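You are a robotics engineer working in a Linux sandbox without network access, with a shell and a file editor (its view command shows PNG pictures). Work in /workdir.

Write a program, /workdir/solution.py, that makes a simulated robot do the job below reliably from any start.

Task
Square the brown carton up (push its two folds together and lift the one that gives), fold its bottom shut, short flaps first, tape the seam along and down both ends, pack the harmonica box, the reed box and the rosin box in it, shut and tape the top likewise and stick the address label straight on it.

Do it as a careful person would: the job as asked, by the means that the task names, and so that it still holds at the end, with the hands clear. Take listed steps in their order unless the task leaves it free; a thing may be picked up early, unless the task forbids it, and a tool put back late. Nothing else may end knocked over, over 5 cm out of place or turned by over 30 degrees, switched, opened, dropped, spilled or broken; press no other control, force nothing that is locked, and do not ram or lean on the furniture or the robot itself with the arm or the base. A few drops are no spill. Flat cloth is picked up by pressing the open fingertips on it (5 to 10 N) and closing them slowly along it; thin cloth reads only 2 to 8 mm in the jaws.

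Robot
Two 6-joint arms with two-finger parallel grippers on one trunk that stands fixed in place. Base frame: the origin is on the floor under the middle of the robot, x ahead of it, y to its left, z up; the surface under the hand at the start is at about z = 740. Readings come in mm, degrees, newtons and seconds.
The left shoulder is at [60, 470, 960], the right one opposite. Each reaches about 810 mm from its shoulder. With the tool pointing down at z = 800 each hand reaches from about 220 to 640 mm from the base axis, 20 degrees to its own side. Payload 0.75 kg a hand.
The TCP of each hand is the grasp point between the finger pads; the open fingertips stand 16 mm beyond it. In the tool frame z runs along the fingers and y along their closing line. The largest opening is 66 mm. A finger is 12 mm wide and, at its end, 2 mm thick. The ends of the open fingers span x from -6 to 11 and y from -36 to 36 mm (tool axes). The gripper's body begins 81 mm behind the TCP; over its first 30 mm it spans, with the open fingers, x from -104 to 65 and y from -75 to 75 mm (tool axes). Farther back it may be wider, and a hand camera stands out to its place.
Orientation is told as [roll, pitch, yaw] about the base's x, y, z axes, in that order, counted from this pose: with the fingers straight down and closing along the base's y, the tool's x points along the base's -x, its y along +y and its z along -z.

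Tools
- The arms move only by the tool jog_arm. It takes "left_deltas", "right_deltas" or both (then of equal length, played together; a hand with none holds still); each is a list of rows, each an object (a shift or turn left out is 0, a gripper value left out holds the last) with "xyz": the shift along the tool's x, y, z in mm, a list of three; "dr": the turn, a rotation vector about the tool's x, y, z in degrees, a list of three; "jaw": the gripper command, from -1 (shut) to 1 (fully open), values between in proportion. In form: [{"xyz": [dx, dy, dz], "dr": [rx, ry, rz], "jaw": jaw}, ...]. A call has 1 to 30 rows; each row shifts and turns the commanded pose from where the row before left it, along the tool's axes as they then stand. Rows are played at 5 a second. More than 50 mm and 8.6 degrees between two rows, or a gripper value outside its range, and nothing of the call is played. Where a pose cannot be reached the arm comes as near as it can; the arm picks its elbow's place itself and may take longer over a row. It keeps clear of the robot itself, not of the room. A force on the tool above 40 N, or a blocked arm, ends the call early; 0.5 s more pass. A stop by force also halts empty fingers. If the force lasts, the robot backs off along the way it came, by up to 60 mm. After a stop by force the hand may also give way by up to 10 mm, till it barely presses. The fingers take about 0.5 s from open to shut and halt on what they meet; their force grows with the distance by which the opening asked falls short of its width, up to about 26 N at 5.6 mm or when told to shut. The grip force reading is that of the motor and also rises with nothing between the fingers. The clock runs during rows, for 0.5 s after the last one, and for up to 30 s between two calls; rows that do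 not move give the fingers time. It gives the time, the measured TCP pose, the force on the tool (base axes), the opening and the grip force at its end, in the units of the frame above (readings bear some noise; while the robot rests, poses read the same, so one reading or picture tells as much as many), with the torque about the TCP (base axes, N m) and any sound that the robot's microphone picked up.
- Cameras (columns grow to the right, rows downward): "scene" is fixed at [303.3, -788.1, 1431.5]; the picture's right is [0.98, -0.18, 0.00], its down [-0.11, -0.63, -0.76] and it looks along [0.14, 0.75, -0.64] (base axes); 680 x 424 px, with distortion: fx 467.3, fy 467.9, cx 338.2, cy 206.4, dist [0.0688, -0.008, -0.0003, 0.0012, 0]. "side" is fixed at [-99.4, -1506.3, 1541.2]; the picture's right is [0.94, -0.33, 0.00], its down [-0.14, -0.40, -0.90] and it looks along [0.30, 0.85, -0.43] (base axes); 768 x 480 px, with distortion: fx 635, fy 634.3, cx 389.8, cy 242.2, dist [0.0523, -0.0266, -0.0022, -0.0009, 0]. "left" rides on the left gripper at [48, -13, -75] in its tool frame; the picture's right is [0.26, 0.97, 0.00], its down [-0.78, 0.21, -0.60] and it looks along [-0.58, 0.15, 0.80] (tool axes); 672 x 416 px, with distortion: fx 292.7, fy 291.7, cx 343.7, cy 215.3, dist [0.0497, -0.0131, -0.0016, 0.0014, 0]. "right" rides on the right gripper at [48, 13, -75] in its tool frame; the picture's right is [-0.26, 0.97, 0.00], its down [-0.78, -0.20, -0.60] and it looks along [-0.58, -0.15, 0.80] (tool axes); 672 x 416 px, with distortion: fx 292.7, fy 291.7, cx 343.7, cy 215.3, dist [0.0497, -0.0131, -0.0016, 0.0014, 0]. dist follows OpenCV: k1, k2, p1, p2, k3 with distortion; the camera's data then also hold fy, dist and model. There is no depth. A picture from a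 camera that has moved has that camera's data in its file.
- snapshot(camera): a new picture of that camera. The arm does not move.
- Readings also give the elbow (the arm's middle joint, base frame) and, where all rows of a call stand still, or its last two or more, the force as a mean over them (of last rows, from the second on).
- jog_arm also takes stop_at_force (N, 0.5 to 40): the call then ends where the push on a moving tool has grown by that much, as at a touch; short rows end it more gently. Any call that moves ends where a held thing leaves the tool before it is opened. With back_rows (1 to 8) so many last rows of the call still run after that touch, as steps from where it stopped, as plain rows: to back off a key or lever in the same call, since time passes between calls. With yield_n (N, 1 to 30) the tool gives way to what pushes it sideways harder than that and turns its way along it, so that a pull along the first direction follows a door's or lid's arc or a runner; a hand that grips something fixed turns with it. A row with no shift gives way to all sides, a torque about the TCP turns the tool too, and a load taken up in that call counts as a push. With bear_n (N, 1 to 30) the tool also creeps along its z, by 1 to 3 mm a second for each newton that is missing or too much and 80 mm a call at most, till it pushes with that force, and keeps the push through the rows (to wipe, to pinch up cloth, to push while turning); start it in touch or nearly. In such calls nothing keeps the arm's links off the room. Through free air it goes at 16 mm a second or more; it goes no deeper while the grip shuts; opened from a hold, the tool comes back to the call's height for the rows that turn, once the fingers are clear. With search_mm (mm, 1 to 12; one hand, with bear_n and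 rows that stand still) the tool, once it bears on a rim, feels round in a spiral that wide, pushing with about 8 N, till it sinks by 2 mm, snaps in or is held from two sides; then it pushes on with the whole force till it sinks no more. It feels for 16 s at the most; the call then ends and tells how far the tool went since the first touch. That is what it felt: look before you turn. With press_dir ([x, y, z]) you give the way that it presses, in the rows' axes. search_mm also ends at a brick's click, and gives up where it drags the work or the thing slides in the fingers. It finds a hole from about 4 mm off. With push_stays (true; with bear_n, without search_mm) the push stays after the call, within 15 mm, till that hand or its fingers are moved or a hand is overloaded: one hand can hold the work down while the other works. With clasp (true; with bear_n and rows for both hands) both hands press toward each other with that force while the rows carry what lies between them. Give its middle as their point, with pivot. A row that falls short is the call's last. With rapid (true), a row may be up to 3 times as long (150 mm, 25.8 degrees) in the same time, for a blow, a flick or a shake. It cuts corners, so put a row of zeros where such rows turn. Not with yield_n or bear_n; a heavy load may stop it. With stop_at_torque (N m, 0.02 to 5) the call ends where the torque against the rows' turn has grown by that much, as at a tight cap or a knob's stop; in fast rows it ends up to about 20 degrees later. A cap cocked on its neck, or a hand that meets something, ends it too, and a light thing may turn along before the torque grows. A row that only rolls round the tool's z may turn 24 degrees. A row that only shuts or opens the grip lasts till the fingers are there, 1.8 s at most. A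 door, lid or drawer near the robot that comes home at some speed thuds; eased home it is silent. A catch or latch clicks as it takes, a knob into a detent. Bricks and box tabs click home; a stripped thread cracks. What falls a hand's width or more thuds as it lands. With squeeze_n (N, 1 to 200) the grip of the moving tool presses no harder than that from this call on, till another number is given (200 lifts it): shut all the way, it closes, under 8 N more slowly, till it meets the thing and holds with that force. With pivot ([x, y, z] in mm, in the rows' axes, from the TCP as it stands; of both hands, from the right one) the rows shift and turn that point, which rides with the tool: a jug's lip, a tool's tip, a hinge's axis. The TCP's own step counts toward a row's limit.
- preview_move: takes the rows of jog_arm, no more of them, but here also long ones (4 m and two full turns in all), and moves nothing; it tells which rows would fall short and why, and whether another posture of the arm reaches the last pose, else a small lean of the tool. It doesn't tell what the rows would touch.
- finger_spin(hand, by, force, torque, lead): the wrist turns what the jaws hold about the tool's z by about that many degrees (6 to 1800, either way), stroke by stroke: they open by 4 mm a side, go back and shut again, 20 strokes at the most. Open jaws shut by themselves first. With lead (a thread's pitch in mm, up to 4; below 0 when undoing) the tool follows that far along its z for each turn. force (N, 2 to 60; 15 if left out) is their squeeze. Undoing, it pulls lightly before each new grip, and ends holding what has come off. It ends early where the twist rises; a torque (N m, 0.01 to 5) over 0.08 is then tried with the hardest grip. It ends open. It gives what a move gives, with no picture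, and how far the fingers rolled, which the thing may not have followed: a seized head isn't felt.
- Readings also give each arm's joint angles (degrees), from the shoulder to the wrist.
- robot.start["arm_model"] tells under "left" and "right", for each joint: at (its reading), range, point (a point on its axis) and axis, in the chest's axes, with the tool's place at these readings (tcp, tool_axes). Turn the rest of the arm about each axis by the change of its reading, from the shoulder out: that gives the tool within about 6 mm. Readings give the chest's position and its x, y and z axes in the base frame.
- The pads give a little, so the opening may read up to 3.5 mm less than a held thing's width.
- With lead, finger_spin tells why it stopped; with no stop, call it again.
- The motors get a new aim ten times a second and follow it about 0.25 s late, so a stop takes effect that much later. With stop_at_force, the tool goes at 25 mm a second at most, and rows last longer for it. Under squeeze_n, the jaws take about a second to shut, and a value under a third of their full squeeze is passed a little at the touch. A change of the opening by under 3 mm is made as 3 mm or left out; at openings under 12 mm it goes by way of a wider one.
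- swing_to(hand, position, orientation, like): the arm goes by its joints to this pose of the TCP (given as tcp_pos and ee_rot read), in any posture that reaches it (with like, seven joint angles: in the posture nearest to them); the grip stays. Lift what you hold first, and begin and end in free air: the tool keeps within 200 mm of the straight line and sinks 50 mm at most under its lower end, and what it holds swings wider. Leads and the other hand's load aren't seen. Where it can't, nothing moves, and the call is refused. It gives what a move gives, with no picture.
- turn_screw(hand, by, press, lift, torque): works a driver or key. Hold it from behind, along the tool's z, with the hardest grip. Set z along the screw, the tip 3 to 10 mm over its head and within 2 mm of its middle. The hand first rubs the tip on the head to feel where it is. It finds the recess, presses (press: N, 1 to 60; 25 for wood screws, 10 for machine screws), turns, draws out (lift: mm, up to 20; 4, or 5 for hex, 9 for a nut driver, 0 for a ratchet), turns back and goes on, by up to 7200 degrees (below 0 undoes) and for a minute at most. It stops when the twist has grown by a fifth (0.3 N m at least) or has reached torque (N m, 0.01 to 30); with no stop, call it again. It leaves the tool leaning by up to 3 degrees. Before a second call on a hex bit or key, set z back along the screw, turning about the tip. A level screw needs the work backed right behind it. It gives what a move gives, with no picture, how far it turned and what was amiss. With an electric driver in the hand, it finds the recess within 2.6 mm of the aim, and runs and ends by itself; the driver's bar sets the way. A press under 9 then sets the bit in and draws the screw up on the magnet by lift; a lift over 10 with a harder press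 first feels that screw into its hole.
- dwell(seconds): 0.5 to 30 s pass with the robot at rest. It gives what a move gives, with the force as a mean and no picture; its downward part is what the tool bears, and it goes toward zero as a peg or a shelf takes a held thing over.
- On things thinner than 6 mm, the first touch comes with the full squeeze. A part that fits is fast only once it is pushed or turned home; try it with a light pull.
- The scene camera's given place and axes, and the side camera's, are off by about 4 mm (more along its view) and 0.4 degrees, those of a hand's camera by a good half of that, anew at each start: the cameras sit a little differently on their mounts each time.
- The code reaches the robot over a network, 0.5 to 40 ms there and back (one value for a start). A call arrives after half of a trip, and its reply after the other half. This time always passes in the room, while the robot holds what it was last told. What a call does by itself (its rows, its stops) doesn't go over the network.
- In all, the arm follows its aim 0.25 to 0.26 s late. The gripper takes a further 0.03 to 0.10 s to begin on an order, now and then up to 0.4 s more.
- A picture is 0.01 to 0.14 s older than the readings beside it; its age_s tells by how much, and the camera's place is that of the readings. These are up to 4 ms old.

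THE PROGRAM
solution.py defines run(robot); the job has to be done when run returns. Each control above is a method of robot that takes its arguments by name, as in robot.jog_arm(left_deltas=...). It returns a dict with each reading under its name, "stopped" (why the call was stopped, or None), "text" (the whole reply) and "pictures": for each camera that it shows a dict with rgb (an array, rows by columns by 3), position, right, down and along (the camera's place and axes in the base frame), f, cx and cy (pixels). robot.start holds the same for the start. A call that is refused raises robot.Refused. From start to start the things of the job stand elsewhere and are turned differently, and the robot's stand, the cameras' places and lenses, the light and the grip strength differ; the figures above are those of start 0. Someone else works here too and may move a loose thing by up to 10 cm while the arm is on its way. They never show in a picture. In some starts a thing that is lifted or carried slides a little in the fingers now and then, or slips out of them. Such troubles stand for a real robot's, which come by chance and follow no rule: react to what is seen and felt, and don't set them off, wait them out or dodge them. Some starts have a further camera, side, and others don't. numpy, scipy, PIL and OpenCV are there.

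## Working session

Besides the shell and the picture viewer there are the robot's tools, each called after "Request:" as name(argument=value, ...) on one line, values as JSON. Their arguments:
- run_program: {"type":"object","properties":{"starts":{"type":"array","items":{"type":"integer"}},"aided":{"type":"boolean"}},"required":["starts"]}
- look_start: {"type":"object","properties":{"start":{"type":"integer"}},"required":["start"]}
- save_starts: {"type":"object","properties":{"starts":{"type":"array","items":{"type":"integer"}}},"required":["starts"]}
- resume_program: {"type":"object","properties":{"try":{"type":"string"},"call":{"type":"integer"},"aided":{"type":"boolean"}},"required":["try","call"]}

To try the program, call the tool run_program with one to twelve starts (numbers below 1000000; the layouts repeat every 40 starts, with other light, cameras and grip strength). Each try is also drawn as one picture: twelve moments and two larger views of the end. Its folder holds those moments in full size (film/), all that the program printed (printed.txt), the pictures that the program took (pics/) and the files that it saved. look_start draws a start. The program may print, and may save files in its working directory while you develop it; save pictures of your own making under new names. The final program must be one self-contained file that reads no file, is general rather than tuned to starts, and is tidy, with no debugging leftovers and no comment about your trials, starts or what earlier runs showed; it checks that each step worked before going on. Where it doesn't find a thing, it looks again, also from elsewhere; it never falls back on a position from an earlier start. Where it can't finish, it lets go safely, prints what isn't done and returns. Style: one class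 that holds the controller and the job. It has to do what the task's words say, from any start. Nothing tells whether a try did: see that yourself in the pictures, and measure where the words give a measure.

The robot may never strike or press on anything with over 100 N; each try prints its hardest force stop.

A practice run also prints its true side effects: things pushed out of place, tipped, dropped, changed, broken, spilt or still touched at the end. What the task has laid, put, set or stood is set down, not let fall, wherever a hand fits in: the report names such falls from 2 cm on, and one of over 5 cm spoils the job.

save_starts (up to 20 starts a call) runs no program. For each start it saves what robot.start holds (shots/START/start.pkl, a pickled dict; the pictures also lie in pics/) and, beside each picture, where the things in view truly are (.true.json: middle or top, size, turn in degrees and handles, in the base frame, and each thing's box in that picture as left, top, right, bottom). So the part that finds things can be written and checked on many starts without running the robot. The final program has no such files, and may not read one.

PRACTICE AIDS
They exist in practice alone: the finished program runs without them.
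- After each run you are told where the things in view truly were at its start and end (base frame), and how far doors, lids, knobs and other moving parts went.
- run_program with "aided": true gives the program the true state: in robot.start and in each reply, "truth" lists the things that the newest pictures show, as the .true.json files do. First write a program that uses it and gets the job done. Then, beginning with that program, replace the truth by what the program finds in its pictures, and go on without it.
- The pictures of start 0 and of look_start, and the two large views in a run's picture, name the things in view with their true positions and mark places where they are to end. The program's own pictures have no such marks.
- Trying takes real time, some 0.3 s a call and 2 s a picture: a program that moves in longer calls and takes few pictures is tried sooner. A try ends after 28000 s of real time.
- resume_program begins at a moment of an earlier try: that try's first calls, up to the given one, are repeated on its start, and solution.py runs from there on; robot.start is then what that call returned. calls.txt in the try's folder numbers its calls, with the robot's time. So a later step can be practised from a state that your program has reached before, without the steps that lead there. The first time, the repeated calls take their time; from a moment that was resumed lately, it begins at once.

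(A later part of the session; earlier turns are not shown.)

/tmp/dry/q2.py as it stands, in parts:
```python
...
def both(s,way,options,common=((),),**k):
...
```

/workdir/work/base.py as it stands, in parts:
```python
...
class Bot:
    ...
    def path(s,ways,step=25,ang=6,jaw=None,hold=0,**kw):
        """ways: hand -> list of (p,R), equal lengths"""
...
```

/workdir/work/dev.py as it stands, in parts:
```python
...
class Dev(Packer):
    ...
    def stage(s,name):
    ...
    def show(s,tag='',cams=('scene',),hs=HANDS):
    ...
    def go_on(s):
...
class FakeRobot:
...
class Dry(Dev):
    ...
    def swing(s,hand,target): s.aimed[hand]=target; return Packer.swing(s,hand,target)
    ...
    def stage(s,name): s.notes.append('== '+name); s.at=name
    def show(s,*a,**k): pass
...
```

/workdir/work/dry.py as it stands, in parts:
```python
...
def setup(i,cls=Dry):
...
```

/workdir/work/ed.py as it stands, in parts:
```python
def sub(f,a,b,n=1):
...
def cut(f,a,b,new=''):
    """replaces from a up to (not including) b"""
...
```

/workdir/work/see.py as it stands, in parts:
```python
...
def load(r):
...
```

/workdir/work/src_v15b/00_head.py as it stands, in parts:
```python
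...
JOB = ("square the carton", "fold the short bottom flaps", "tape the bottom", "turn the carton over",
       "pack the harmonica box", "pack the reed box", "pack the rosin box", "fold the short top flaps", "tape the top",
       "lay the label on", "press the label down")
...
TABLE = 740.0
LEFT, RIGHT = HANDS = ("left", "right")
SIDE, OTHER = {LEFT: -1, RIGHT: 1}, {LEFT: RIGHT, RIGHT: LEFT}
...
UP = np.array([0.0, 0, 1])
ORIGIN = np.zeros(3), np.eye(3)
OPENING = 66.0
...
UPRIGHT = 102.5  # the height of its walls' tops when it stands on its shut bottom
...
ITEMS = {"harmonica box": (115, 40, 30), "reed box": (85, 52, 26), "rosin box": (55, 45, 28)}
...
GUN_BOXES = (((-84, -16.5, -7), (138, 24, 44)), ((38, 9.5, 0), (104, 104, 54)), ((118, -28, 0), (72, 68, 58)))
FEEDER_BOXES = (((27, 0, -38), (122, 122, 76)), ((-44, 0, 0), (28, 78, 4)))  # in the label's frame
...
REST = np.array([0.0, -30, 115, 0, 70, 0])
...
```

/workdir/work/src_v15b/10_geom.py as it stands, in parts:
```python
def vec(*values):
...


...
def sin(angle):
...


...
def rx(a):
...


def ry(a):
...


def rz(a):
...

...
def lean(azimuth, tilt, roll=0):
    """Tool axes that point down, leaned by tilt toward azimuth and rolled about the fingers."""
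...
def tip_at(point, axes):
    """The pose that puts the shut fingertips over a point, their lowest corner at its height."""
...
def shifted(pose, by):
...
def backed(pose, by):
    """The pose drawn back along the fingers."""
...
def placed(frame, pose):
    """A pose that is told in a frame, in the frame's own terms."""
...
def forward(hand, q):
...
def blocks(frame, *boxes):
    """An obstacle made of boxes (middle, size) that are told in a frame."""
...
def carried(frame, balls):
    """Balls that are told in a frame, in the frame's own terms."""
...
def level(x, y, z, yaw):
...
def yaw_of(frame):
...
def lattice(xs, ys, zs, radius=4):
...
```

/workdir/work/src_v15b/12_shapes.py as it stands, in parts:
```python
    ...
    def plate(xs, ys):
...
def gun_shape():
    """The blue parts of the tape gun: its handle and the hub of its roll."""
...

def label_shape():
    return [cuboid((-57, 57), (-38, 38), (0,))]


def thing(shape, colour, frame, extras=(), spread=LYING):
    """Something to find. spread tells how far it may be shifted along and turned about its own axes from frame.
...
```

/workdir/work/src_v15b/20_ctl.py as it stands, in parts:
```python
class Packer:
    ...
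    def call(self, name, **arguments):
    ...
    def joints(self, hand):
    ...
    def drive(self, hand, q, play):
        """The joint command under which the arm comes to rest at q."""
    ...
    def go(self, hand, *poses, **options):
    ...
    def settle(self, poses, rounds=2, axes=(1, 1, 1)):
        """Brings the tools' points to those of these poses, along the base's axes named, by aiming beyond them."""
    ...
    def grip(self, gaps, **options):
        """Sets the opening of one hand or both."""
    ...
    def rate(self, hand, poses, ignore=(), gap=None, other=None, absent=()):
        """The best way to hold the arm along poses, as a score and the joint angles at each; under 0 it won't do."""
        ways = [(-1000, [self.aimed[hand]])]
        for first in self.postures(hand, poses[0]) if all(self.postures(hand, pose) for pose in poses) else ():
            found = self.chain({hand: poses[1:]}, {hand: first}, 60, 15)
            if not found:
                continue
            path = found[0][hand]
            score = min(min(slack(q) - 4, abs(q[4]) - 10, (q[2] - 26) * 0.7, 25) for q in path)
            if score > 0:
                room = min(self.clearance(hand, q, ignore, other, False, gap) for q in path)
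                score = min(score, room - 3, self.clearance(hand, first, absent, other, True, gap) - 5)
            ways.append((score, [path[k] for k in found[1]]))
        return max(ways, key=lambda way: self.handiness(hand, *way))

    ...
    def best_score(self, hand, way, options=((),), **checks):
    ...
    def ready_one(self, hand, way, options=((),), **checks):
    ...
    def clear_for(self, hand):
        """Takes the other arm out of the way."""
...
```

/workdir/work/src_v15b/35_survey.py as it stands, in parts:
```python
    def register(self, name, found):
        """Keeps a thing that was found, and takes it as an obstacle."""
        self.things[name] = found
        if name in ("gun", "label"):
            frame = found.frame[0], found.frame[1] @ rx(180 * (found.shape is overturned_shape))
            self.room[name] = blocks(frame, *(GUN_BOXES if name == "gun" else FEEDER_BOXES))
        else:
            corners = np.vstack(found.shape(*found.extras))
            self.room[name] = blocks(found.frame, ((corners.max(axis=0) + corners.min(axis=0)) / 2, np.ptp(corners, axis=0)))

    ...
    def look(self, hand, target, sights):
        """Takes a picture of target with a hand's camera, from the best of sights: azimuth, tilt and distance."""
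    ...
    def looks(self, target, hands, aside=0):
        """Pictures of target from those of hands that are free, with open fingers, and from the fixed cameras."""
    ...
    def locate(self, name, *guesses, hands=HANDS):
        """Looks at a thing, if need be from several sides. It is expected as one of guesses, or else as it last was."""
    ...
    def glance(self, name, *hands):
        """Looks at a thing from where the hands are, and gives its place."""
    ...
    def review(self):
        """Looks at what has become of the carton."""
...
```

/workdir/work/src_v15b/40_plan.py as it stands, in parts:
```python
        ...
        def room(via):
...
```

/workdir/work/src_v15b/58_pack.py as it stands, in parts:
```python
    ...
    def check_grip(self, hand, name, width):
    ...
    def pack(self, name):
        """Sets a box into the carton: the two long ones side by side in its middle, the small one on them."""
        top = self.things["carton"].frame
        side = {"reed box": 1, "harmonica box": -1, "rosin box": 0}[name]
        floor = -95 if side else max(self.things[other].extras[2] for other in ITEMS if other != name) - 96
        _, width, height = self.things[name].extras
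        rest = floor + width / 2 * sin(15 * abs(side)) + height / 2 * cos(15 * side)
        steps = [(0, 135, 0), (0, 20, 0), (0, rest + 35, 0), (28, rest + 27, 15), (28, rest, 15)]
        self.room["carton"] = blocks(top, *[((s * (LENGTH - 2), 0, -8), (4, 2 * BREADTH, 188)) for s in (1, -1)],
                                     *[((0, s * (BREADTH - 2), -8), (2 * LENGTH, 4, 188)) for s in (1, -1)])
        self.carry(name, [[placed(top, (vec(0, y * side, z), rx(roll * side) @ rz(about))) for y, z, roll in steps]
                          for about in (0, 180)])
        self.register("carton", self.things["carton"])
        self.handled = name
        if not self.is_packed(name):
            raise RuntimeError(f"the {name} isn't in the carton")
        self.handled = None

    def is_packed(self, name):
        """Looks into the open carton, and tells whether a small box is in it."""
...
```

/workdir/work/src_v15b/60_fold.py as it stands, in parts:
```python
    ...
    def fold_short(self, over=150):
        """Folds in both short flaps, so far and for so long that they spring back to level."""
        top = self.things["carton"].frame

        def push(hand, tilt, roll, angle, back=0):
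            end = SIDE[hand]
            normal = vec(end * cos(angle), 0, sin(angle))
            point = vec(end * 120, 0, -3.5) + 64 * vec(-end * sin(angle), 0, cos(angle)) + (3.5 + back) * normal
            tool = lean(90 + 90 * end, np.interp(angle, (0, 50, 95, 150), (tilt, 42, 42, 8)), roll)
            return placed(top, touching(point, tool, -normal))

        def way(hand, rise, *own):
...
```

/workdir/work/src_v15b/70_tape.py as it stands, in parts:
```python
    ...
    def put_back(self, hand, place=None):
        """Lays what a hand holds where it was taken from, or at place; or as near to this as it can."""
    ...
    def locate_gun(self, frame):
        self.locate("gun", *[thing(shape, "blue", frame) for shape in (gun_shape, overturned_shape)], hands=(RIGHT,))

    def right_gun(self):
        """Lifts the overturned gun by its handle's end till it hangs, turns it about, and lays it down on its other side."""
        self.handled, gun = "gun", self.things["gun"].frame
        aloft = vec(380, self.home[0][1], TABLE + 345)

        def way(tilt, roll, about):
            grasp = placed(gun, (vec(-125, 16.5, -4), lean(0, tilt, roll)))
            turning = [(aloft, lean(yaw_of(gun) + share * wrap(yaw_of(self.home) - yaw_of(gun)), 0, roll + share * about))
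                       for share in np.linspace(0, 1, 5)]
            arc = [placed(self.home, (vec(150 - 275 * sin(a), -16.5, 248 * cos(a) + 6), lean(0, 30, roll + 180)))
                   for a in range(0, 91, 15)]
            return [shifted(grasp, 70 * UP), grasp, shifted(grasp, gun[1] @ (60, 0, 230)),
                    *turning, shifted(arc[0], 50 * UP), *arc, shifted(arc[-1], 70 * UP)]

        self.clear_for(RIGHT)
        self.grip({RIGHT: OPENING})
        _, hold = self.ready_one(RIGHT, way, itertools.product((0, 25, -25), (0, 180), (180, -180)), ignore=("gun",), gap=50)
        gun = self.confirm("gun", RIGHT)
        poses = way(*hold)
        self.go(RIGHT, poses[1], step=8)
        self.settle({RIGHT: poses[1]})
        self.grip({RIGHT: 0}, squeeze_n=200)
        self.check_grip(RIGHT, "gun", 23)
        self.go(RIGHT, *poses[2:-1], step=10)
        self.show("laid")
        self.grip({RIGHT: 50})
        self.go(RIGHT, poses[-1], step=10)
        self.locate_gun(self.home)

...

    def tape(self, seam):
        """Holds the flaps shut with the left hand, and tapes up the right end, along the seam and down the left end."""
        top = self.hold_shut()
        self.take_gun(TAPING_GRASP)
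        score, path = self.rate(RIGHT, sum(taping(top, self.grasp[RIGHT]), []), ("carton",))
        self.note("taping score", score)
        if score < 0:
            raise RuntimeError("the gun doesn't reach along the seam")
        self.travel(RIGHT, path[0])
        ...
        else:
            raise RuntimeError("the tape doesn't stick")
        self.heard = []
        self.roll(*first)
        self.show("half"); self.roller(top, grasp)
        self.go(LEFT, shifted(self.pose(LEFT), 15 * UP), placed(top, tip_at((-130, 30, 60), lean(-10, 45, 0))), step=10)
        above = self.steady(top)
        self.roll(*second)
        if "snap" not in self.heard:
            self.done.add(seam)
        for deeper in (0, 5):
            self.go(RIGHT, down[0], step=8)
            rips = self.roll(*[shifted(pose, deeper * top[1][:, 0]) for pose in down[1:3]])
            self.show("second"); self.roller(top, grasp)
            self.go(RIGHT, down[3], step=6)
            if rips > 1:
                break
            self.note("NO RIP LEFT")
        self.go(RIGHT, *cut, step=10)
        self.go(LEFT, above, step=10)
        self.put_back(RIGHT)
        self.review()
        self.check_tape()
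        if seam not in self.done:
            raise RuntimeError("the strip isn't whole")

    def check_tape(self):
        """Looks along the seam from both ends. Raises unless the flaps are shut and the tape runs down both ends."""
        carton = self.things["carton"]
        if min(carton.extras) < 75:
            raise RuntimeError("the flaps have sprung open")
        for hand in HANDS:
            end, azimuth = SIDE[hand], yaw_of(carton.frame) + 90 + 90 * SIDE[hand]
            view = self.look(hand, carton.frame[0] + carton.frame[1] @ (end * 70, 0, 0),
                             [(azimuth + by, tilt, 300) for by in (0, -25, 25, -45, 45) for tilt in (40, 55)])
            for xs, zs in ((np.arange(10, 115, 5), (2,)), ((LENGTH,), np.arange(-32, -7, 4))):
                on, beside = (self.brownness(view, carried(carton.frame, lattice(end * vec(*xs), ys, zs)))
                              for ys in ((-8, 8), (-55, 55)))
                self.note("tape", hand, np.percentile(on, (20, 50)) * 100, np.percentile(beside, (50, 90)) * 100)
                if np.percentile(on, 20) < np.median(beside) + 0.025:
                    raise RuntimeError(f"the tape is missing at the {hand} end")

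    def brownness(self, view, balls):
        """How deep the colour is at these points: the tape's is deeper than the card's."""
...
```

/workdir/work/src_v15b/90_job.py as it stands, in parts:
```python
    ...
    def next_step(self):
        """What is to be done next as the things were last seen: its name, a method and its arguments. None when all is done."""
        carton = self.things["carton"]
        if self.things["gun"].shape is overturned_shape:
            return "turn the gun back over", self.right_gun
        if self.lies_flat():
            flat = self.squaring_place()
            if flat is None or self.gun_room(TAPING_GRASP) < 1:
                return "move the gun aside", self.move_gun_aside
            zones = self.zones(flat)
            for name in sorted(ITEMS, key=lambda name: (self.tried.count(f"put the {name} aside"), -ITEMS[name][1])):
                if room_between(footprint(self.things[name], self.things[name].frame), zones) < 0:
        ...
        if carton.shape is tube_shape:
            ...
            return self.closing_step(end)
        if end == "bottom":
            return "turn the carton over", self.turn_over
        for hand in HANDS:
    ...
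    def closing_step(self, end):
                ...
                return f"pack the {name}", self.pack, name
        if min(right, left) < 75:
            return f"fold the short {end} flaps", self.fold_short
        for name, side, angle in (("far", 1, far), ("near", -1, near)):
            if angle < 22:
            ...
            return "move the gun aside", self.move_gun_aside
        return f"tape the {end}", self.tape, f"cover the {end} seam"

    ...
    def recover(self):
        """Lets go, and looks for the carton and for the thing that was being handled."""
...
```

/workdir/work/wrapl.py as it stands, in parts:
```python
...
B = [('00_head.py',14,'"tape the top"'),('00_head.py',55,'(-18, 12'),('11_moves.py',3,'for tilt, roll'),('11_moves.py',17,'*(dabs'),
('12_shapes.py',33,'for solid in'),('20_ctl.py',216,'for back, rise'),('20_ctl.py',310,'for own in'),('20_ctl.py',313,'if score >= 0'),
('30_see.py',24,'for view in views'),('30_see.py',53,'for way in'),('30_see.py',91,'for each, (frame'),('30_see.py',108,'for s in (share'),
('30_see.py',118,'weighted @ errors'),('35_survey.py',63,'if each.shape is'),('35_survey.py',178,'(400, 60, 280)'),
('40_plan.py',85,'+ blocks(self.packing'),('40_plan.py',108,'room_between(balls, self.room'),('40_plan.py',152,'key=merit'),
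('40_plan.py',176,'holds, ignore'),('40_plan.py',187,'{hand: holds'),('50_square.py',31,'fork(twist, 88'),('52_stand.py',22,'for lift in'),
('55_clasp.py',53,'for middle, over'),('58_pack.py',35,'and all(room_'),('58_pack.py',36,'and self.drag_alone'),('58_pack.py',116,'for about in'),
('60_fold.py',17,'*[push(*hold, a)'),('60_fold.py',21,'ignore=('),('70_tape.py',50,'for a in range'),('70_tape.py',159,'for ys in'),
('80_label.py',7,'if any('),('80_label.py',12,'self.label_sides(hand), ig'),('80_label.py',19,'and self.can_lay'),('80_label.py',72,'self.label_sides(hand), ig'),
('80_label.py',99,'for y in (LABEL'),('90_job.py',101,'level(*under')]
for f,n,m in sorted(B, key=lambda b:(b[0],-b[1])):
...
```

```bash
cd /workdir/work; cat > e97.py <<'EOF'
from ed import *
sub('12_shapes.py','''def label_shape():''','''def on_edge(roll):
    """The pose of the gun, in a level frame, when it stands on its roller (roll 90) or on its roll (270)."""
    return 17 * UP, ry(-7 if roll < 180 else -20) @ rx(roll)


def edge_shape(roll):
    """The handle of the tape gun when this stands on its edge."""
    return [carried(on_edge(roll), np.pad(gun_shape()[0], ((0, 0), (0, 1))))[:, :3]]


def label_shape():''')
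sub('35_survey.py','''            frame = found.frame[0], found.frame[1] @ rx(180 * (found.shape is overturned_shape))
            self.room[name] = blocks(frame, *(GUN_BOXES if name == "gun" else FEEDER_BOXES))''','''            lie = on_edge(*found.extras) if found.shape is edge_shape else (ORIGIN[0], rx(180 * (found.shape is overturned_shape)))
            self.room[name] = blocks(placed(found.frame, lie), *(GUN_BOXES if name == "gun" else FEEDER_BOXES))''')
sub('70_tape.py','''        self.locate("gun", *[thing(shape, "blue", frame) for shape in (gun_shape, overturned_shape)], hands=(RIGHT,))
''','''        """Looks for the gun lying on either side and, failing that, standing on either edge."""
        try:
            self.locate("gun", *[thing(shape, "blue", frame) for shape in (gun_shape, overturned_shape)], hands=(RIGHT,))
        except RuntimeError:
            self.locate("gun", *[thing(edge_shape, "blue", frame, (roll,)) for roll in (90, 270)], hands=(RIGHT,))

    def tip_gun(self):
        """Pushes the gun, which stands on its edge, over onto its side plate."""
        self.handled, gun = "gun", self.things["gun"]
        frame, side = level(*gun.frame[0][:2], TABLE + 29, yaw_of(gun.frame)), sin(gun.extras[0])

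        def way(azimuth, *hold):
            return [placed(frame, tip_at((35, side * y, z), lean(90 * side + azimuth, *hold)))
                    for y, z in ((-55, 120), (-55, 58), (40, 55), (40, 120))]

        self.grip({RIGHT: 0})
        poses, _ = self.ready_one(RIGHT, way, itertools.product((0, 60, -60), (20, 5, 35), (0, 90, 180)), ignore=("gun",))
        self.go(RIGHT, *poses[1:], step=6)
        self.locate_gun(placed(frame, level(0, 60 * side, 0, 0)))
''')
sub('90_job.py','''        if self.things["gun"].shape is overturned_shape:
''','''        if self.things["gun"].shape is edge_shape:
            return "lay the gun on its side", self.tip_gun
        if self.things["gun"].shape is overturned_shape:
''')
sub('90_job.py','''        if end == "bottom":
            return "turn''','''        if f"check the {end} tape" not in self.done:
            return f"check the {end} tape", self.check_tape, end
        if end == "bottom":
            return "turn''')
sub('90_job.py','''self.tape, f"cover the {end} seam"''','''self.tape, end''')
sub('90_job.py','''        if min(right, left) < 75:
            return f"fold the short {end} flaps", self.fold_short
''','''        short = f"fold the short {end} flaps"
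        if min(right, left) < 75 or max(near, far) < 8 and self.tried[-1] != short:
            return short, self.fold_short
''')
sub('70_tape.py','''    def tape(self, seam):''','''    def tape(self, end):''')
sub('70_tape.py','''        if "snap" not in self.heard:
            self.done.add(seam)
''','''        if "snap" not in self.heard:
            self.done.add(f"cover the {end} seam")
''')
sub('70_tape.py','''        self.go(LEFT, above, step=10)
        self.put_back(RIGHT)
        self.review()
        self.check_tape()
        if seam not in self.done:
            raise RuntimeError("the strip isn't whole")

    def check_tape(self):
        """Looks along the seam from both ends. Raises unless the flaps are shut and the tape runs down both ends."""
        carton = self.things["carton"]
''','''        self.done.add(f"tape the {end}")
        self.go(LEFT, above, step=10)
        self.put_back(RIGHT)
        self.review()

    def check_tape(self, end):
        """Looks along the seam from both ends. The taping counts only if the flaps are shut and the tape runs down both."""
        carton = self.things["carton"]
        self.done.remove(f"tape the {end}")
        if f"cover the {end} seam" not in self.done:
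            raise RuntimeError("the strip isn't whole")
''')
sub('70_tape.py','''            end, azimuth = SIDE[hand], yaw_of(carton.frame) + 90 + 90 * SIDE[hand]
            view = self.look(hand, carton.frame[0] + carton.frame[1] @ (end * 70, 0, 0),''','''            side, azimuth = SIDE[hand], yaw_of(carton.frame) + 90 + 90 * SIDE[hand]
            view = self.look(hand, carton.frame[0] + carton.frame[1] @ (side * 70, 0, 0),''')
sub('70_tape.py','lattice(end * vec(*xs), ys, zs)','lattice(side * vec(*xs), ys, zs)')
sub('70_tape.py','''                    raise RuntimeError(f"the tape is missing at the {hand} end")
''','''                    raise RuntimeError(f"the tape is missing at the {hand} end")
        self.done.add(f"tape the {end}")
''')
sub('58_pack.py','''            raise RuntimeError(f"the {name} isn't in the carton")
        self.handled = None
''','''            raise RuntimeError(f"the {name} isn't in the carton")
        self.handled = None
        self.glance("carton", LEFT)
''')
sub('60_fold.py','''        """Folds in both short flaps, so far and for so long that they spring back to level."""
        top = self.things["carton"].frame
''','''        """Folds in both short flaps, so far and for so long that they spring back to level. The grippers only just fit
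        between the long flaps, so after two failures they are aimed a little to either side."""
        aside = {3: -6, 4: 6}.get(self.tried.count(self.tried[-1]), 0)
        top = placed(self.things["carton"].frame, level(0, aside, 0, 0))
''')
EOF
python3 e97.py; grep -n "def carried" -A4 src/10_geom.py; grep -n "def blocks" -A6 src/1*.py; grep -n "def cuboid" -A3 src/12_shapes.py; cat dry.py | head -40; cat dryall
```

```text
206:def carried(frame, balls):
207-    """Balls that are told in a frame, in the frame's own terms."""
208-    return np.column_stack([frame[0] + balls[:, :3] @ frame[1].T, balls[:, 3]])
209-
210-
src/10_geom.py:192:def blocks(frame, *boxes):
src/10_geom.py-193-    """An obstacle made of boxes (middle, size) that are told in a frame."""
src/10_geom.py-194-    return [(frame[0] + frame[1] @ middle, frame[1], vec(*size) / 2) for middle, size in boxes]
src/10_geom.py-195-
src/10_geom.py-196-
src/10_geom.py-197-def room_between(balls, boxes):
src/10_geom.py-198-    """The least distance between balls (x, y, z, radius) and boxes."""
5:def cuboid(xs, ys, zs):
6-    return np.array(list(itertools.product(xs, ys, zs)), float)
7-
8-
import sys,os; os.makedirs('/tmp/dry%d'%os.getpid(),exist_ok=True); os.chdir('/tmp/dry%d'%os.getpid()); sys.path.insert(0,'/workdir/work')
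from dev import *
L=pickle.load(open('/workdir/work/layouts.pkl','rb'))
def setup(i,cls=Dry):
    b=cls(FakeRobot(i)); b.notes=[]; l=L[i]; f='/workdir/work/surv_%d.pkl'%i
    if os.path.exists(f):
        d=pickle.load(open(f,'rb')); l={**l,**d['frames']}; b.edge=d['edge']; b.room['clutter']=d['room']['clutter']
    else:
        b.edge=min(l['edge'],295)-3; b.room['clutter']=block((b.edge+440+200,-280,880),(400,480,280))
    b.end=max(l['left'],385); b.home=l['gun']
    b.register('carton',thing(flat_shape,'brown',level(*l['carton'][0][:2],TABLE,yaw_of(l['carton']))))
    b.register('gun',thing(gun_shape,'blue',l['gun'])); b.register('label',thing(label_shape,'white',l['label']))
    for n in ITEMS: b.register(n,small_box(n,l[n],ITEMS[n][2]))
    for h in HANDS: b.aimed[h]=REST.copy()
    b.rng=np.random.default_rng([NOISE,i])
    if NOISE: b.edge+=6*b.rng.integers(-1,2)
    b.call('x')
    return b
if __name__=='__main__':
  for i in eval(sys.argv[1]):
    t0=time.time(); b=setup(i)
    try: b.work(); r='OK'
    except Exception as e: r='FAIL at %s: %s'%(b.at,e)+('' if type(e) is Exception else traceback.format_exc()[-600:])
    sc=[int(n.split('score ')[1].split('.')[0]) for n in b.notes if 'score ' in n]
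    print(i,r,'t=%.0f calls %d cpu %.0f'%(b.last['clock'],b.n,time.time()-t0),'min score',str(min(sc or [0])),flush=True)
    for k,n in enumerate(b.notes):
        if n.startswith('TROUBLE'): print('   ',i,[m for m in b.notes[:k] if m.startswith('==')][-1][3:],'->',n[8:50])
    if len(sys.argv)>2: print('\n'.join(b.notes))
    elif r!='OK': print('\n'.join('     '+n[:230] for n in b.notes[-7:] if 'WHY' in n))
#!/bin/bash
cd /workdir/work; export OMP_NUM_THREADS=1 OPENBLAS_NUM_THREADS=1
(python3 dry.py "list(${1:-range(40)})[::2]" > /tmp/d1.txt 2>&1 & python3 dry.py "list(${1:-range(40)})[1::2]" > /tmp/d2.txt 2>&1; wait)
cat /tmp/d1.txt /tmp/d2.txt | grep " OK " | awk '{printf "%s(%s) ",$1,$NF}'; echo; cat /tmp/d1.txt /tmp/d2.txt | grep -v "^Couldn\| OK \|^$" | cut -c1-220
```

```bash
cd /workdir/work; python3 - <<'EOF'
from ed import *
sub('12_shapes.py','''    return [carried(on_edge(roll), np.pad(gun_shape()[0], ((0, 0), (0, 1))))[:, :3]]''','''    place, axes = on_edge(roll)
    return [place + gun_shape()[0] @ axes.T]''')
EOF
cat > rev.py <<'EOF'
import sys; sys.path.insert(0,'/workdir/work')
from dev import *
def revive(robot,run,start,carton,done=(),cls=Dev):
    b=cls(FakeRobot(start%40)); b.robot=robot; b.fix=False; b.resumed=True
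    b.__dict__.update(pickle.load(open(f'/workdir/work/re_{run}_{start}.pkl','rb')))
    b.last.update(robot.start); b.home=b.things['gun'].frame
    for h in HANDS:
        b.aimed[h]=b.joints(h); b.command[h]=forward(h,b.drive(h,b.aimed[h],0))
    for n in ITEMS: b.room.pop(n,None)
    b.register('carton',carton); b.done=set(done); b.tried=['x']
    for h in HANDS: b.swing(h,b.aimed[h])
    return b
EOF
cd ..; cat > solution.py <<'EOF'
import sys; sys.path.insert(0,'/workdir/work')
from rev import *
def run(robot):
    c=thing(upright_shape,'brown',level(*(vec(449,-77,0)+rz(-45)@vec(0,-86.7,0))[:2],TABLE+UPRIGHT,-45),(90,)*4)
    b=revive(robot,'096',261,c,JOB[:9]+('cover the top seam',))
    b.handled='gun'; b.stage('recover'); b.recover(); b.go_on()
EOF
ls work/surv_21.pkl; (cd work; ./dryall > dry_out.txt 2>&1 &) 
```

```text
work/surv_21.pkl
```

Request:
resume_program(try="096_start261", call=721, aided=true)

```text
start 261: the program ran to its end; ended at 2270 s after 216 calls; force stops 0; side effects: none; picture: runs/098_start261/film.png
truly, at the start (base frame, mm): brown carton middle [336.0, -215.0, 742.0], turned -77.0 degrees; harmonica box middle [221.0, 56.0, 755.0], turned -92.0 degrees; brown carton inside top [293.0, -225.0, 828.0], turned -77.0 degrees; reed box middle [308.0, 21.0, 753.0], turned -102.0 degrees; rosin box middle [284.0, 197.0, 754.0], turned 144.0 degrees; address label middle [541.0, -42.0, 815.0], turned -87.0 degrees; brown carton back wall middle [375.0, -381.0, 752.0], turned to 178.0 degrees (shut 90.0, open 0.0); brown carton right wall middle [383.0, -415.0, 745.0], turned to 2.0 degrees (shut 90.0, open 0.0); brown carton back top flap middle [466.0, -359.0, 752.0], turned to 0.0 degrees (shut 90.0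, open 0.0); brown carton right top flap middle [471.0, -394.0, 745.0], turned to -0.0 degrees (shut 90.0, open 0.0); brown carton back bottom flap middle [284.0, -402.0, 752.0], turned to 0.0 degrees (shut 90.0, open 0.0); brown carton right bottom flap middle [296.0, -435.0, 745.0], turned to -0.0 degrees (shut 90.0, open 0.0); blue tape gun middle [419.0, -596.0, 769.0], turned 8.0 degrees; label feeder middle [567.0, -40.0, 777.0], turned -87.0 degrees; brown carton left top flap middle [416.0, -160.0, 749.0], turned to 0.0 degrees (shut 90.0, open 0.0); brown carton front top flap middle [428.0, -194.0, 742.0], turned to 0.0 degrees (shut 90.0, open 0.0)
truly, at the end (base frame, mm): brown carton middle [449.0, -77.0, 792.0], turned -43.0 degrees; address label middle [541.0, -42.0, 815.0], turned -87.0 degrees; blue tape gun middle [246.0, -594.0, 786.0], turned 88.0 degrees; brown carton back top flap middle [359.0, -172.0, 843.0], turned to 90.2 degrees (shut 90.0, open 0.0); brown carton right top flap middle [447.0, -194.0, 838.0], turned to 92.2 degrees (shut 90.0, open 0.0); brown carton back wall middle [330.0, -204.0, 792.0], turned to 89.6 degrees (shut 90.0, open 0.0); brown carton right wall middle [479.0, -223.0, 792.0], turned to 90.4 degrees (shut 90.0, open 0.0); brown carton front top flap middle [419.0, -109.0, 843.0], turned to 90.3 degrees (shut 90.0, open 0.0)
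truly, parts that move: brown carton back wall turns from 90 (shut) to 0 (open) degrees: 178 at the start, 45 to 178 on the way, 89.6 at the end; brown carton right wall turns from 90 (shut) to 0 (open) degrees: 2 at the start, 2 to 135 on the way, 90.4 at the end; brown carton back top flap turns from 90 (shut) to 0 (open) degrees: 0 at the start, -0.4 to 90.3 on the way, 90.2 at the end; brown carton right top flap turns from 90 (shut) to 0 (open) degrees: -0 at the start, -0 to 152.1 on the way, 92.2 at the end; brown carton back bottom flap turns from 90 (shut) to 0 (open) degrees: 0 at the start, -2 to 90.3 on the way, 90 at the end; brown carton right bottom flap turns from 90 (shut) to 0 (open) degrees: -0 at the start, -0 to 148.2 on the way, 89.7 at the end; brown carton left top flap turns from 90 (shut) to 0 (open) degrees: 0 at the start, 0 to 135.8 on the way, 90 at the end; brown carton front top flap turns from 90 (shut) to 0 (open) degrees: 0 at the start, -1.3 to 90.3 on the way, 90.3 at the end
Couldn't lay the gun on its side: the right arm doesn't get where it is sent.
Couldn't recover: the right arm doesn't get where it is sent.
Giving up, as it didn't manage to lay the gun on its side. Not done: lay the label on, press the label down.
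```

```bash
cd /workdir; cut -c1-170 runs/098_start261/log.txt | grep -v "chosen\|NOT FOUND" | head -50; cat work/dry_out.txt
```

```text
== s1 #2 t=1501 21:52 recover
    case1/4 carton uprigh (390,-140,-43) [90.2 92.2 90.3 90. ] err [-5.6  0.3  0.2] [-0. -2. -0.  0.] a0.70 tilt 90 
    case7/3 gun  (430,-605,48)  err [-7.2  1.5 -0.5]  a0.67 tilt 90 BAD
== s2 #26 t=1571 21:54 look the table over
== s3 #26 t=1571 21:54 lay the gun on its side
    case13/3 gun  (377,-568,71)  err [-8.6  1.3  1. ]  a0.61 tilt 90 BAD
== s4 #47 t=1653 21:55 lay the gun on its side
   astray [-28.2 -69.9 131.6  11.1  97.1  49.8] [-41.5 -69.9 131.9  16.   99.5  38.5]
   astray [-28.3 -69.9 131.8  11.3  96.9  49.8] [-41.5 -69.9 131.9  16.   99.5  38.5]
   astray [-28.5 -69.9 131.8  11.2  96.9  49.7] [-41.5 -69.9 131.9  16.   99.5  38.5]
   WHY right (-50.409862490879384, 35, 470, 45) ['q4 14..14 q5 98..98 q6 41..41 q3>132 q2<-70 self 57 first 33', 'q4 -165..-165 q5 -98..-98 q6 -138..-138 q3>132 q2<-70 se
   WHY right (-20.409862490879384, 35, 470, -45) ['q4 -18..-18 q5 100..100 q6 -62..-62 q3>132 q2<-70 self 59 first 33', 'q4 161..161 q5 -100..-100 q6 117..117 q3>132 q2<-
   WHY right (-20.409862490879384, 35, 470, 0) ['q4 8..8 q5 104..104 q6 -81..-81 q3>126 q2<-54 self 70 first 46', 'q4 -171..-171 q5 -104..-104 q6 98..98 q3>126 q2<-54 sel
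   TROUBLE the right arm doesn't get where it is sent
== s5 #73 t=1745 21:57 recover
    case19/4 carton uprigh (390,-140,-43) [90.2 92.2 90.3 90. ] err [-6.4  0.6  0.1] [-0. -2. -0.  0.] a0.84 tilt 90 
   astray [-28.5 -69.7 131.7  11.4  97.2  50. ] [-41.5 -69.9 131.9  16.   99.5  38.5]
   astray [-25.3 -69.7 131.8  10.2  96.7  52.9] [-41.5 -69.9 131.9  16.   99.5  38.5]
   astray [-23.7 -70.  131.8   9.6  96.3  54.2] [-41.5 -69.9 131.9  16.   99.5  38.5]
   WHY right (-50.409862490879384, 35, 470, 45) ['q4 14..14 q5 98..98 q6 41..41 q3>132 q2<-70 self 57 first 33', 'q4 -165..-165 q5 -98..-98 q6 -138..-138 q3>132 q2<-70 se
   WHY right (-20.409862490879384, 35, 470, -45) ['q4 -18..-18 q5 100..100 q6 -62..-62 q3>132 q2<-70 self 59 first 33', 'q4 161..161 q5 -100..-100 q6 117..117 q3>132 q2<-
   WHY right (-20.409862490879384, 35, 470, 0) ['q4 8..8 q5 104..104 q6 -81..-81 q3>126 q2<-54 self 70 first 46', 'q4 -171..-171 q5 -104..-104 q6 98..98 q3>126 q2<-54 sel
   TROUBLE the right arm doesn't get where it is sent
== s6 #103 t=1841 21:58 recover
    case25/4 carton uprigh (390,-140,-43) [90.2 92.2 90.3 90. ] err [-6.2  0.7  0.1] [-0. -2. -0.  0.] a0.81 tilt 90 
    case31/3 gun  (312,-554,94)  err [-3.3 -0.6 -0.4]  a0.57 tilt 90 
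== s7 #130 t=1922 22:00 lay the gun on its side
    case37/3 gun  (254,-565,115)  err [-3.3  0.3 -0.7]  a0.52 tilt 90 
== s8 #154 t=2016 22:02 lay the gun on its side
    case45/6 gun  (221,-595,93)  err [ 6.4 -1.  -7.5]  a0.61 tilt 67 BAD
== s9 #183 t=2128 22:04 lay the gun on its side
    case51/3 gun  (246,-594,88)  err [-3.9  0.1 -0.4]  a0.57 tilt 90 
FINISHED t=2270 not done: ['lay the label on', 'press the label down']
end #216 L p[ 347  468 1095] e[-1 -2 -1] F[ 4 -1  2] g65.5 R p[ 345 -465 1092] e[ 0  5 -1] F[0 0 2] g65.5
     carton [449.0, -77.0, 792.0] -43.0 90 btf=90 ftf=90 rtf=92 rw=90 ('blue ', [246.0, -594.0, 786.0], 88.0, 90)
2(2) 4(2) 6(2) 8(2) 10(2) 12(2) 14(2) 16(2) 18(2) 20(2) 22(2) 24(2) 26(2) 28(2) 30(2) 32(2) 34(2) 36(2) 38(2) 1(2) 3(2) 5(2) 7(2) 9(2) 11(2) 13(2) 15(2) 17(2) 19(2) 21(2) 23(2) 25(2) 27(2) 29(2) 31(2) 33(2) 35(2) 37(2) 39(2) 
0 FAIL at slide the flat carton clear: there is no room or reach for the next move t=102 calls 61 cpu 10 min score 20
    0 slide the flat carton clear -> there is no room or reach for the next mov
     WHY left (array([ 152.3, -112. ,   10. ]), 0, 0, -90) ['q4 0..0 q5 71..90 q6 88..97 q3>23 q2<69 shelf 2 first 19']
     WHY left (array([  69.2, -112. ,   10. ]), 0, 13, 90) ['q4 0..1 q5 60..75 q6 -95..-88 q3>25 q2<69 shelf 18 first 57']
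     WHY left (array([ 152.3, -112. ,   10. ]), 0, 0, 90) ['q4 0..0 q5 71..90 q6 -91..-81 q3>22 q2<69 shelf 1 first 19']
     WHY right (array([ 152.3, -112. ,   10. ]), 0, 0, 0) ['q4 0..0 q5 38..58 q6 -28..-23 q3>88 q2<39 gun 49 first 57']
     WHY right (array([ 152.3, -112. ,   10. ]), 0, 0, 90) ['q4 0..0 q5 38..58 q6 61..66 q3>88 q2<39 gun 63 first 57']
     WHY right (array([ 152.3, -112. ,   10. ]), 0, 0, -90) ['q4 0..0 q5 37..58 q6 -118..-113 q3>89 q2<38 gun 51 first 57']
```

View /workdir/runs/098_start261/film.png

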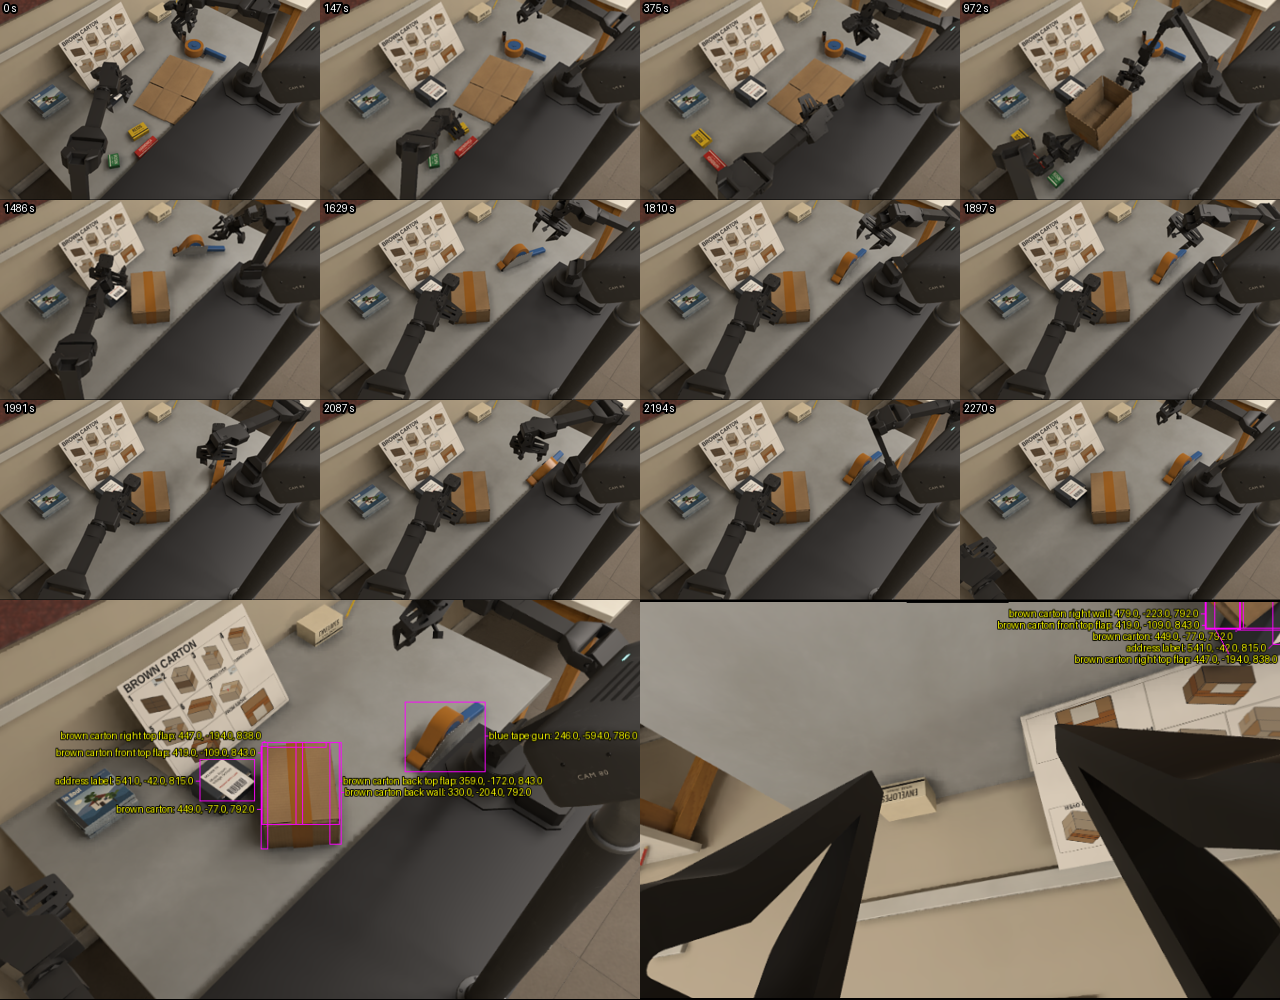

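```bash
cd /workdir/work; python3 - <<'EOF'
from ed import *
cut('70_tape.py','    def tip_gun(self):','    def right_gun(self):','''    def tip_gun(self):
        """Takes the gun, which stands on its edge, by its handle, and leans it over till it settles on its side plate."""
        self.handled, gun = "gun", self.things["gun"]
        frame, side = level(*gun.frame[0][:2], TABLE + 29, yaw_of(gun.frame)), sin(gun.extras[0])
        handle = placed(on_edge(*gun.extras), level(-50, -16.5, 0, 0))[0]

        def way(tilt, roll):
            grasp = handle, lean(0, tilt, roll)
            leaning = [(handle + (0, 0, up), rx(-side * over) @ grasp[1]) for over, up in ((0, 15), (28, 25), (55, 25), (55, 12))]
            return [placed(frame, pose) for pose in (shifted(grasp, 90 * UP), grasp, *leaning, backed(leaning[-1], 70))]

        self.clear_for(RIGHT)
        self.grip({RIGHT: OPENING})
        poses, _ = self.ready_one(RIGHT, way, itertools.product((35, 20, 50), (0, 180)), ignore=("gun",))
        self.go(RIGHT, poses[1], step=8)
        self.settle({RIGHT: poses[1]})
        self.grip({RIGHT: 0}, squeeze_n=200)
        self.check_grip(RIGHT, "gun", 28)
        self.go(RIGHT, *poses[2:-1], step=6)
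        self.show("leant")
        self.grip({RIGHT: OPENING})
        self.show("open")
        self.go(RIGHT, poses[-1], step=8)
        self.locate_gun(frame)

''')
sub('20_ctl.py','(q[2] - 26) * 0.7, 25)','(q[2] - 26) * 0.7, 3 * (q[1] + 55), 25)')
EOF
grep -n "def tip_gun" -B2 -A26 src/70_tape.py | tail -8; cat > t262.py <<'EOF'
from dry import *
b=setup(21); b.tried=['x']
b.register('carton',thing(upright_shape,'brown',level(390,-140,TABLE+UPRIGHT,-43),(90,)*4))
for n in ITEMS: b.room.pop(n)
print('looks')
for x in (260,300,350,400,480):
    row=''
    for y in range(-700,501,100):
        h=RIGHT if y<0 else LEFT; b.aimed={k:REST.copy() for k in HANDS}; b.call('x')
        try: b.looks(vec(x,y,760),(h,)); row+=' %4d'%b.aimed[h][1]
        except RuntimeError as e: row+='   no'
    print(x,row)
print('tip')
for x,y in ((430,-605),(380,-450),(500,-600),(480,-400)):
  for roll in (90,270):
    row=''
    for yaw in range(-90,136,22):
        b.aimed={k:REST.copy() for k in HANDS}; b.call('x'); b.register('gun',thing(edge_shape,'blue',level(x,y,TABLE+29,yaw),(roll,)))
        b.locate_gun=lambda f:None
        try: b.tip_gun(); row+=' %4d'%yaw
        except RuntimeError as e: row+='   no'
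    print(x,y,roll,row)
EOF
timeout 570 python3 t262.py
```

```text
64-        self.show("leant")
65-        self.grip({RIGHT: OPENING})
66-        self.show("open")
67-        self.go(RIGHT, poses[-1], step=8)
68-        self.locate_gun(frame)
69-
70-    def right_gun(self):
71-        """Lifts the overturned gun by its handle's end till it hangs, turns it about, and lays it down on its other side."""
looks
260   -50  -30  -26  -27  -42  -45  -24  -37  -24  -45  -42  -27  -26
300   -45  -34  -31  -31  -40  -46  -21   -7  -21  -46  -40  -32  -31
350   -39  -48  -40  -51  -45  -40  -16   -2  -16  -40  -45  -40  -52
400   -32  -44  -44  -43  -42  -33  -11    2  -11  -33  -42  -43  -44
480   -19  -26  -33  -32  -27  -21  -10  -14  -10  -21  -27  -32  -33
tip
430 -605 90   -90  -68  -46   no   no   no   42   64   86  108  130
430 -605 270   -90  -68  -46   no   -2   20   42   no   no   no   no
380 -450 90   -90   no   no  -24   no   no   no   no   86  108  130
380 -450 270   -90   no   no   no   no   20   42   64   86   no   no
500 -600 90    no   no  -46  -24   -2   no   no   64   86  108  130
500 -600 270   -90  -68  -46  -24   -2   20   42   no   no   no   no
480 -400 90    no   no   no   no   no   no   no   no   86  108  130
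480 -400 270    no   no  -46  -24   -2   20   42   64   no   no   no
```

```bash
cd /workdir/work; python3 - <<'EOF'
from ed import *
sub('70_tape.py','''        def way(tilt, roll):
            grasp = handle, lean(0, tilt, roll)
            leaning = [(handle + (0, 0, up), rx(-side * over) @ grasp[1]) for over, up in ((0, 15), (28, 25), (55, 25), (55, 12))]
''','''        def way(about, tilt, roll):
            grasp = handle, lean(0, tilt, roll)
            leaning = [(handle + (0, 0, up), rz(share * about) @ rx(-48 * side * share) @ grasp[1])
                       for share, up in ((0, 15), (0.5, 25), (1, 25), (1, 12))]
''')
sub('70_tape.py','''        poses, _ = self.ready_one(RIGHT, way, itertools.product((35, 20, 50), (0, 180)), ignore=("gun",))
''','''        holds = list(itertools.product((35, 20, 0), (0, 180)))
        about = next((about for about in (0, 30, -30, 60, -60, 90, -90)
                      if self.best_score(RIGHT, way, [(about, *hold) for hold in holds], ignore=("gun",)) > 1), 0)
        poses, _ = self.ready_one(RIGHT, way, [(about, *hold) for hold in holds], ignore=("gun",))
''')
EOF
sed -i "s/^for x in (260,300,350,400,480):/for x in ():/; s/row+=' %4d'%yaw/row+=' %4s'%[n for n in b.notes if 'chosen' in n][-1].split('(')[2].split(',')[0]/" t262.py; timeout 570 python3 t262.py
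```

```text
looks
tip
430 -605 90     0    0    0    0    0    0    0    0    0    0    0
430 -605 270     0    0    0    0    0    0    0   30   30    0    0
380 -450 90     0    0    0    0    0    0    0    0    0    0    0
380 -450 270     0   30    0    0    0    0    0    0    0    0    0
500 -600 90    30    0    0    0    0    0    0    0    0    0    0
500 -600 270     0    0    0    0    0    0    0  -30   60   30   30
480 -400 90   -60  -60    0  -30   60   60    0    0    0    0    0
480 -400 270    60   30    0    0    0    0    0    0  -30   60   30
```

```bash
cd /workdir/work; python3 - <<'EOF'
from ed import *
sub('70_tape.py','itertools.product((35, 20, 0), (0, 180))','itertools.product((35, 18), (0, 180))')
sub('70_tape.py','level(-50, -16.5, 0, 0))[0]','level(-50, -16.5, 0, 0))[0] + 3 * UP')
sub('70_tape.py','(1, 25), (1, 12))','(1, 25), (1, 14))')
EOF
timeout 570 python3 t262.py
```

```text
looks
tip
430 -605 90     0    0    0   no    0   30    0    0    0    0    0
430 -605 270     0    0    0    0    0    0    0  -30  -30   30   30
380 -450 90     0  -30   30    0   no  -30   60   30    0    0    0
380 -450 270     0  -30   60   30   no    0    0    0    0    0    0
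500 -600 90    30    0    0    0    0    0    0    0    0    0    0
500 -600 270     0    0    0    0    0    0    0  -30  -60   60   60
480 -400 90    no   no   no   no   30    0    0    0    0    0    0
480 -400 270    no   no    0   30    0    0    0    0  -30   60   60
```

Request:
resume_program(try="096_start261", call=721, aided=true)

```text
start 261: the program ran to its end; ended at 2041 s after 202 calls; force stops 0; side effects: none; picture: runs/099_start261/film.png
truly, at the start (base frame, mm): brown carton middle [336.0, -215.0, 742.0], turned -77.0 degrees; harmonica box middle [221.0, 56.0, 755.0], turned -92.0 degrees; brown carton inside top [293.0, -225.0, 828.0], turned -77.0 degrees; reed box middle [308.0, 21.0, 753.0], turned -102.0 degrees; rosin box middle [284.0, 197.0, 754.0], turned 144.0 degrees; address label middle [541.0, -42.0, 815.0], turned -87.0 degrees; brown carton back wall middle [375.0, -381.0, 752.0], turned to 178.0 degrees (shut 90.0, open 0.0); brown carton right wall middle [383.0, -415.0, 745.0], turned to 2.0 degrees (shut 90.0, open 0.0); brown carton back top flap middle [466.0, -359.0, 752.0], turned to 0.0 degrees (shut 90.0, open 0.0); brown carton right top flap middle [471.0, -394.0, 745.0], turned to -0.0 degrees (shut 90.0, open 0.0); brown carton back bottom flap middle [284.0, -402.0, 752.0], turned to 0.0 degrees (shut 90.0, open 0.0); brown carton right bottom flap middle [296.0, -435.0, 745.0], turned to -0.0 degrees (shut 90.0, open 0.0); blue tape gun middle [419.0, -596.0, 769.0], turned 8.0 degrees; label feeder middle [567.0, -40.0, 777.0], turned -87.0 degrees; brown carton left top flap middle [416.0, -160.0, 749.0], turned to 0.0 degrees (shut 90.0, open 0.0); brown carton front top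 flap middle [428.0, -194.0, 742.0], turned to 0.0 degrees (shut 90.0, open 0.0)
truly, at the end (base frame, mm): brown carton middle [449.0, -77.0, 792.0], turned -43.0 degrees; address label middle [541.0, -42.0, 815.0], turned -87.0 degrees; blue tape gun middle [432.0, -606.0, 786.0], turned 49.0 degrees; brown carton back top flap middle [359.0, -172.0, 843.0], turned to 90.2 degrees (shut 90.0, open 0.0); brown carton right top flap middle [447.0, -194.0, 838.0], turned to 92.2 degrees (shut 90.0, open 0.0); brown carton back wall middle [330.0, -204.0, 792.0], turned to 89.6 degrees (shut 90.0, open 0.0); brown carton right wall middle [479.0, -223.0, 792.0], turned to 90.4 degrees (shut 90.0, open 0.0); brown carton front top flap middle [419.0, -109.0, 843.0], turned to 90.3 degrees (shut 90.0, open 0.0)
truly, parts that move: brown carton back wall turns from 90 (shut) to 0 (open) degrees: 178 at the start, 89.6 to 178 on the way, 89.6 at the end; brown carton right wall turns from 90 (shut) to 0 (open) degrees: 2 at the start, 2 to 90.4 on the way, 90.4 at the end; brown carton back top flap turns from 90 (shut) to 0 (open) degrees: 0 at the start, 0 to 90.2 on the way, 90.2 at the end; brown carton right top flap turns from 90 (shut) to 0 (open) degrees: -0 at the start, -0 to 92.2 on the way, 92.2 at the end; brown carton back bottom flap turns from 90 (shut) to 0 (open) degrees: 0 at the start, 0 to 90 on the way, 90 at the end; brown carton right bottom flap turns from 90 (shut) to 0 (open) degrees: -0 at the start, -0 to -0 on the way, -0 at the end; brown carton left top flap turns from 90 (shut) to 0 (open) degrees: 0 at the start, 0 to 90 on the way, 90 at the end; brown carton front top flap turns from 90 (shut) to 0 (open) degrees: 0 at the start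, 0 to 90.3 on the way, 90.3 at the end
Couldn't lay the gun on its side: the gun isn't in the right hand.
Couldn't lay the gun on its side: the gun isn't in the right hand.
Couldn't lay the gun on its side: the gun isn't in the right hand.
Couldn't lay the gun on its side: the gun isn't in the right hand.
Couldn't lay the gun on its side: the gun isn't in the right hand.
Giving up, as it didn't manage to lay the gun on its side. Not done: lay the label on, press the label down.
```

```bash
cd /workdir; cut -c1-170 runs/099_start261/log.txt | grep -v "NOT FOUND" | head -16;  sed -i 's/        self.check_grip(RIGHT, "gun", 28)/        self.show("gripped", ("scene", "side", "right"))\n&/' work/src/70_tape.py; sed -i 's/b.go_on()/b.stop_at="recover"; b.go_on()/' solution.py; ls runs/099_start261/pics | grep png | sort -n | sed -n 20,32p | tr '\n' ' '
```

```text
== s1 #2 t=1501 22:10 recover
   chosen ('left', (-61.68870347631778, 48, 470, 0)) score 34
   chosen ('right', (45.34756534338535, 35, 470, 90)) score 34
    case1/4 carton uprigh (390,-140,-43) [90.2 92.2 90.3 90. ] err [-5.7  0.5  0.2] [-0. -2. -0.  0.] a0.74 tilt 90 
   chosen ('right', (-36.610201064320734, 35, 470, 0)) score 31
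   chosen ('right', (np.float64(4.20926941440316), 35, 470, 0)) score 30
   chosen ('right', (np.float64(-51.27964835375016), 35, 470, 0)) score 30
   chosen ('right', (-41.706915329883806, 35, 470, 0)) score 21
    case7/3 gun  (430,-605,48)  err [-7.7  1.6 -0.1]  a0.72 tilt 90 BAD
== s2 #26 t=1564 22:11 look the table over
== s3 #26 t=1564 22:11 lay the gun on its side
   chosen ('right', (0, 35, 180)) score 16
   TROUBLE the gun isn't in the right hand
== s4 #34 t=1582 22:11 recover
   chosen ('left', (-77.0106986836455, 48, 470, -45)) score 33
   chosen ('right', (60.51852600595896, 35, 470, 90)) score 32
822_scene.png 823_side.png 825_right.png 826_scene.png 827_side.png 829_right.png 830_scene.png 831_side.png 833_right.png 834_scene.png 835_side.png 837_right.png 838_scene.png 
```

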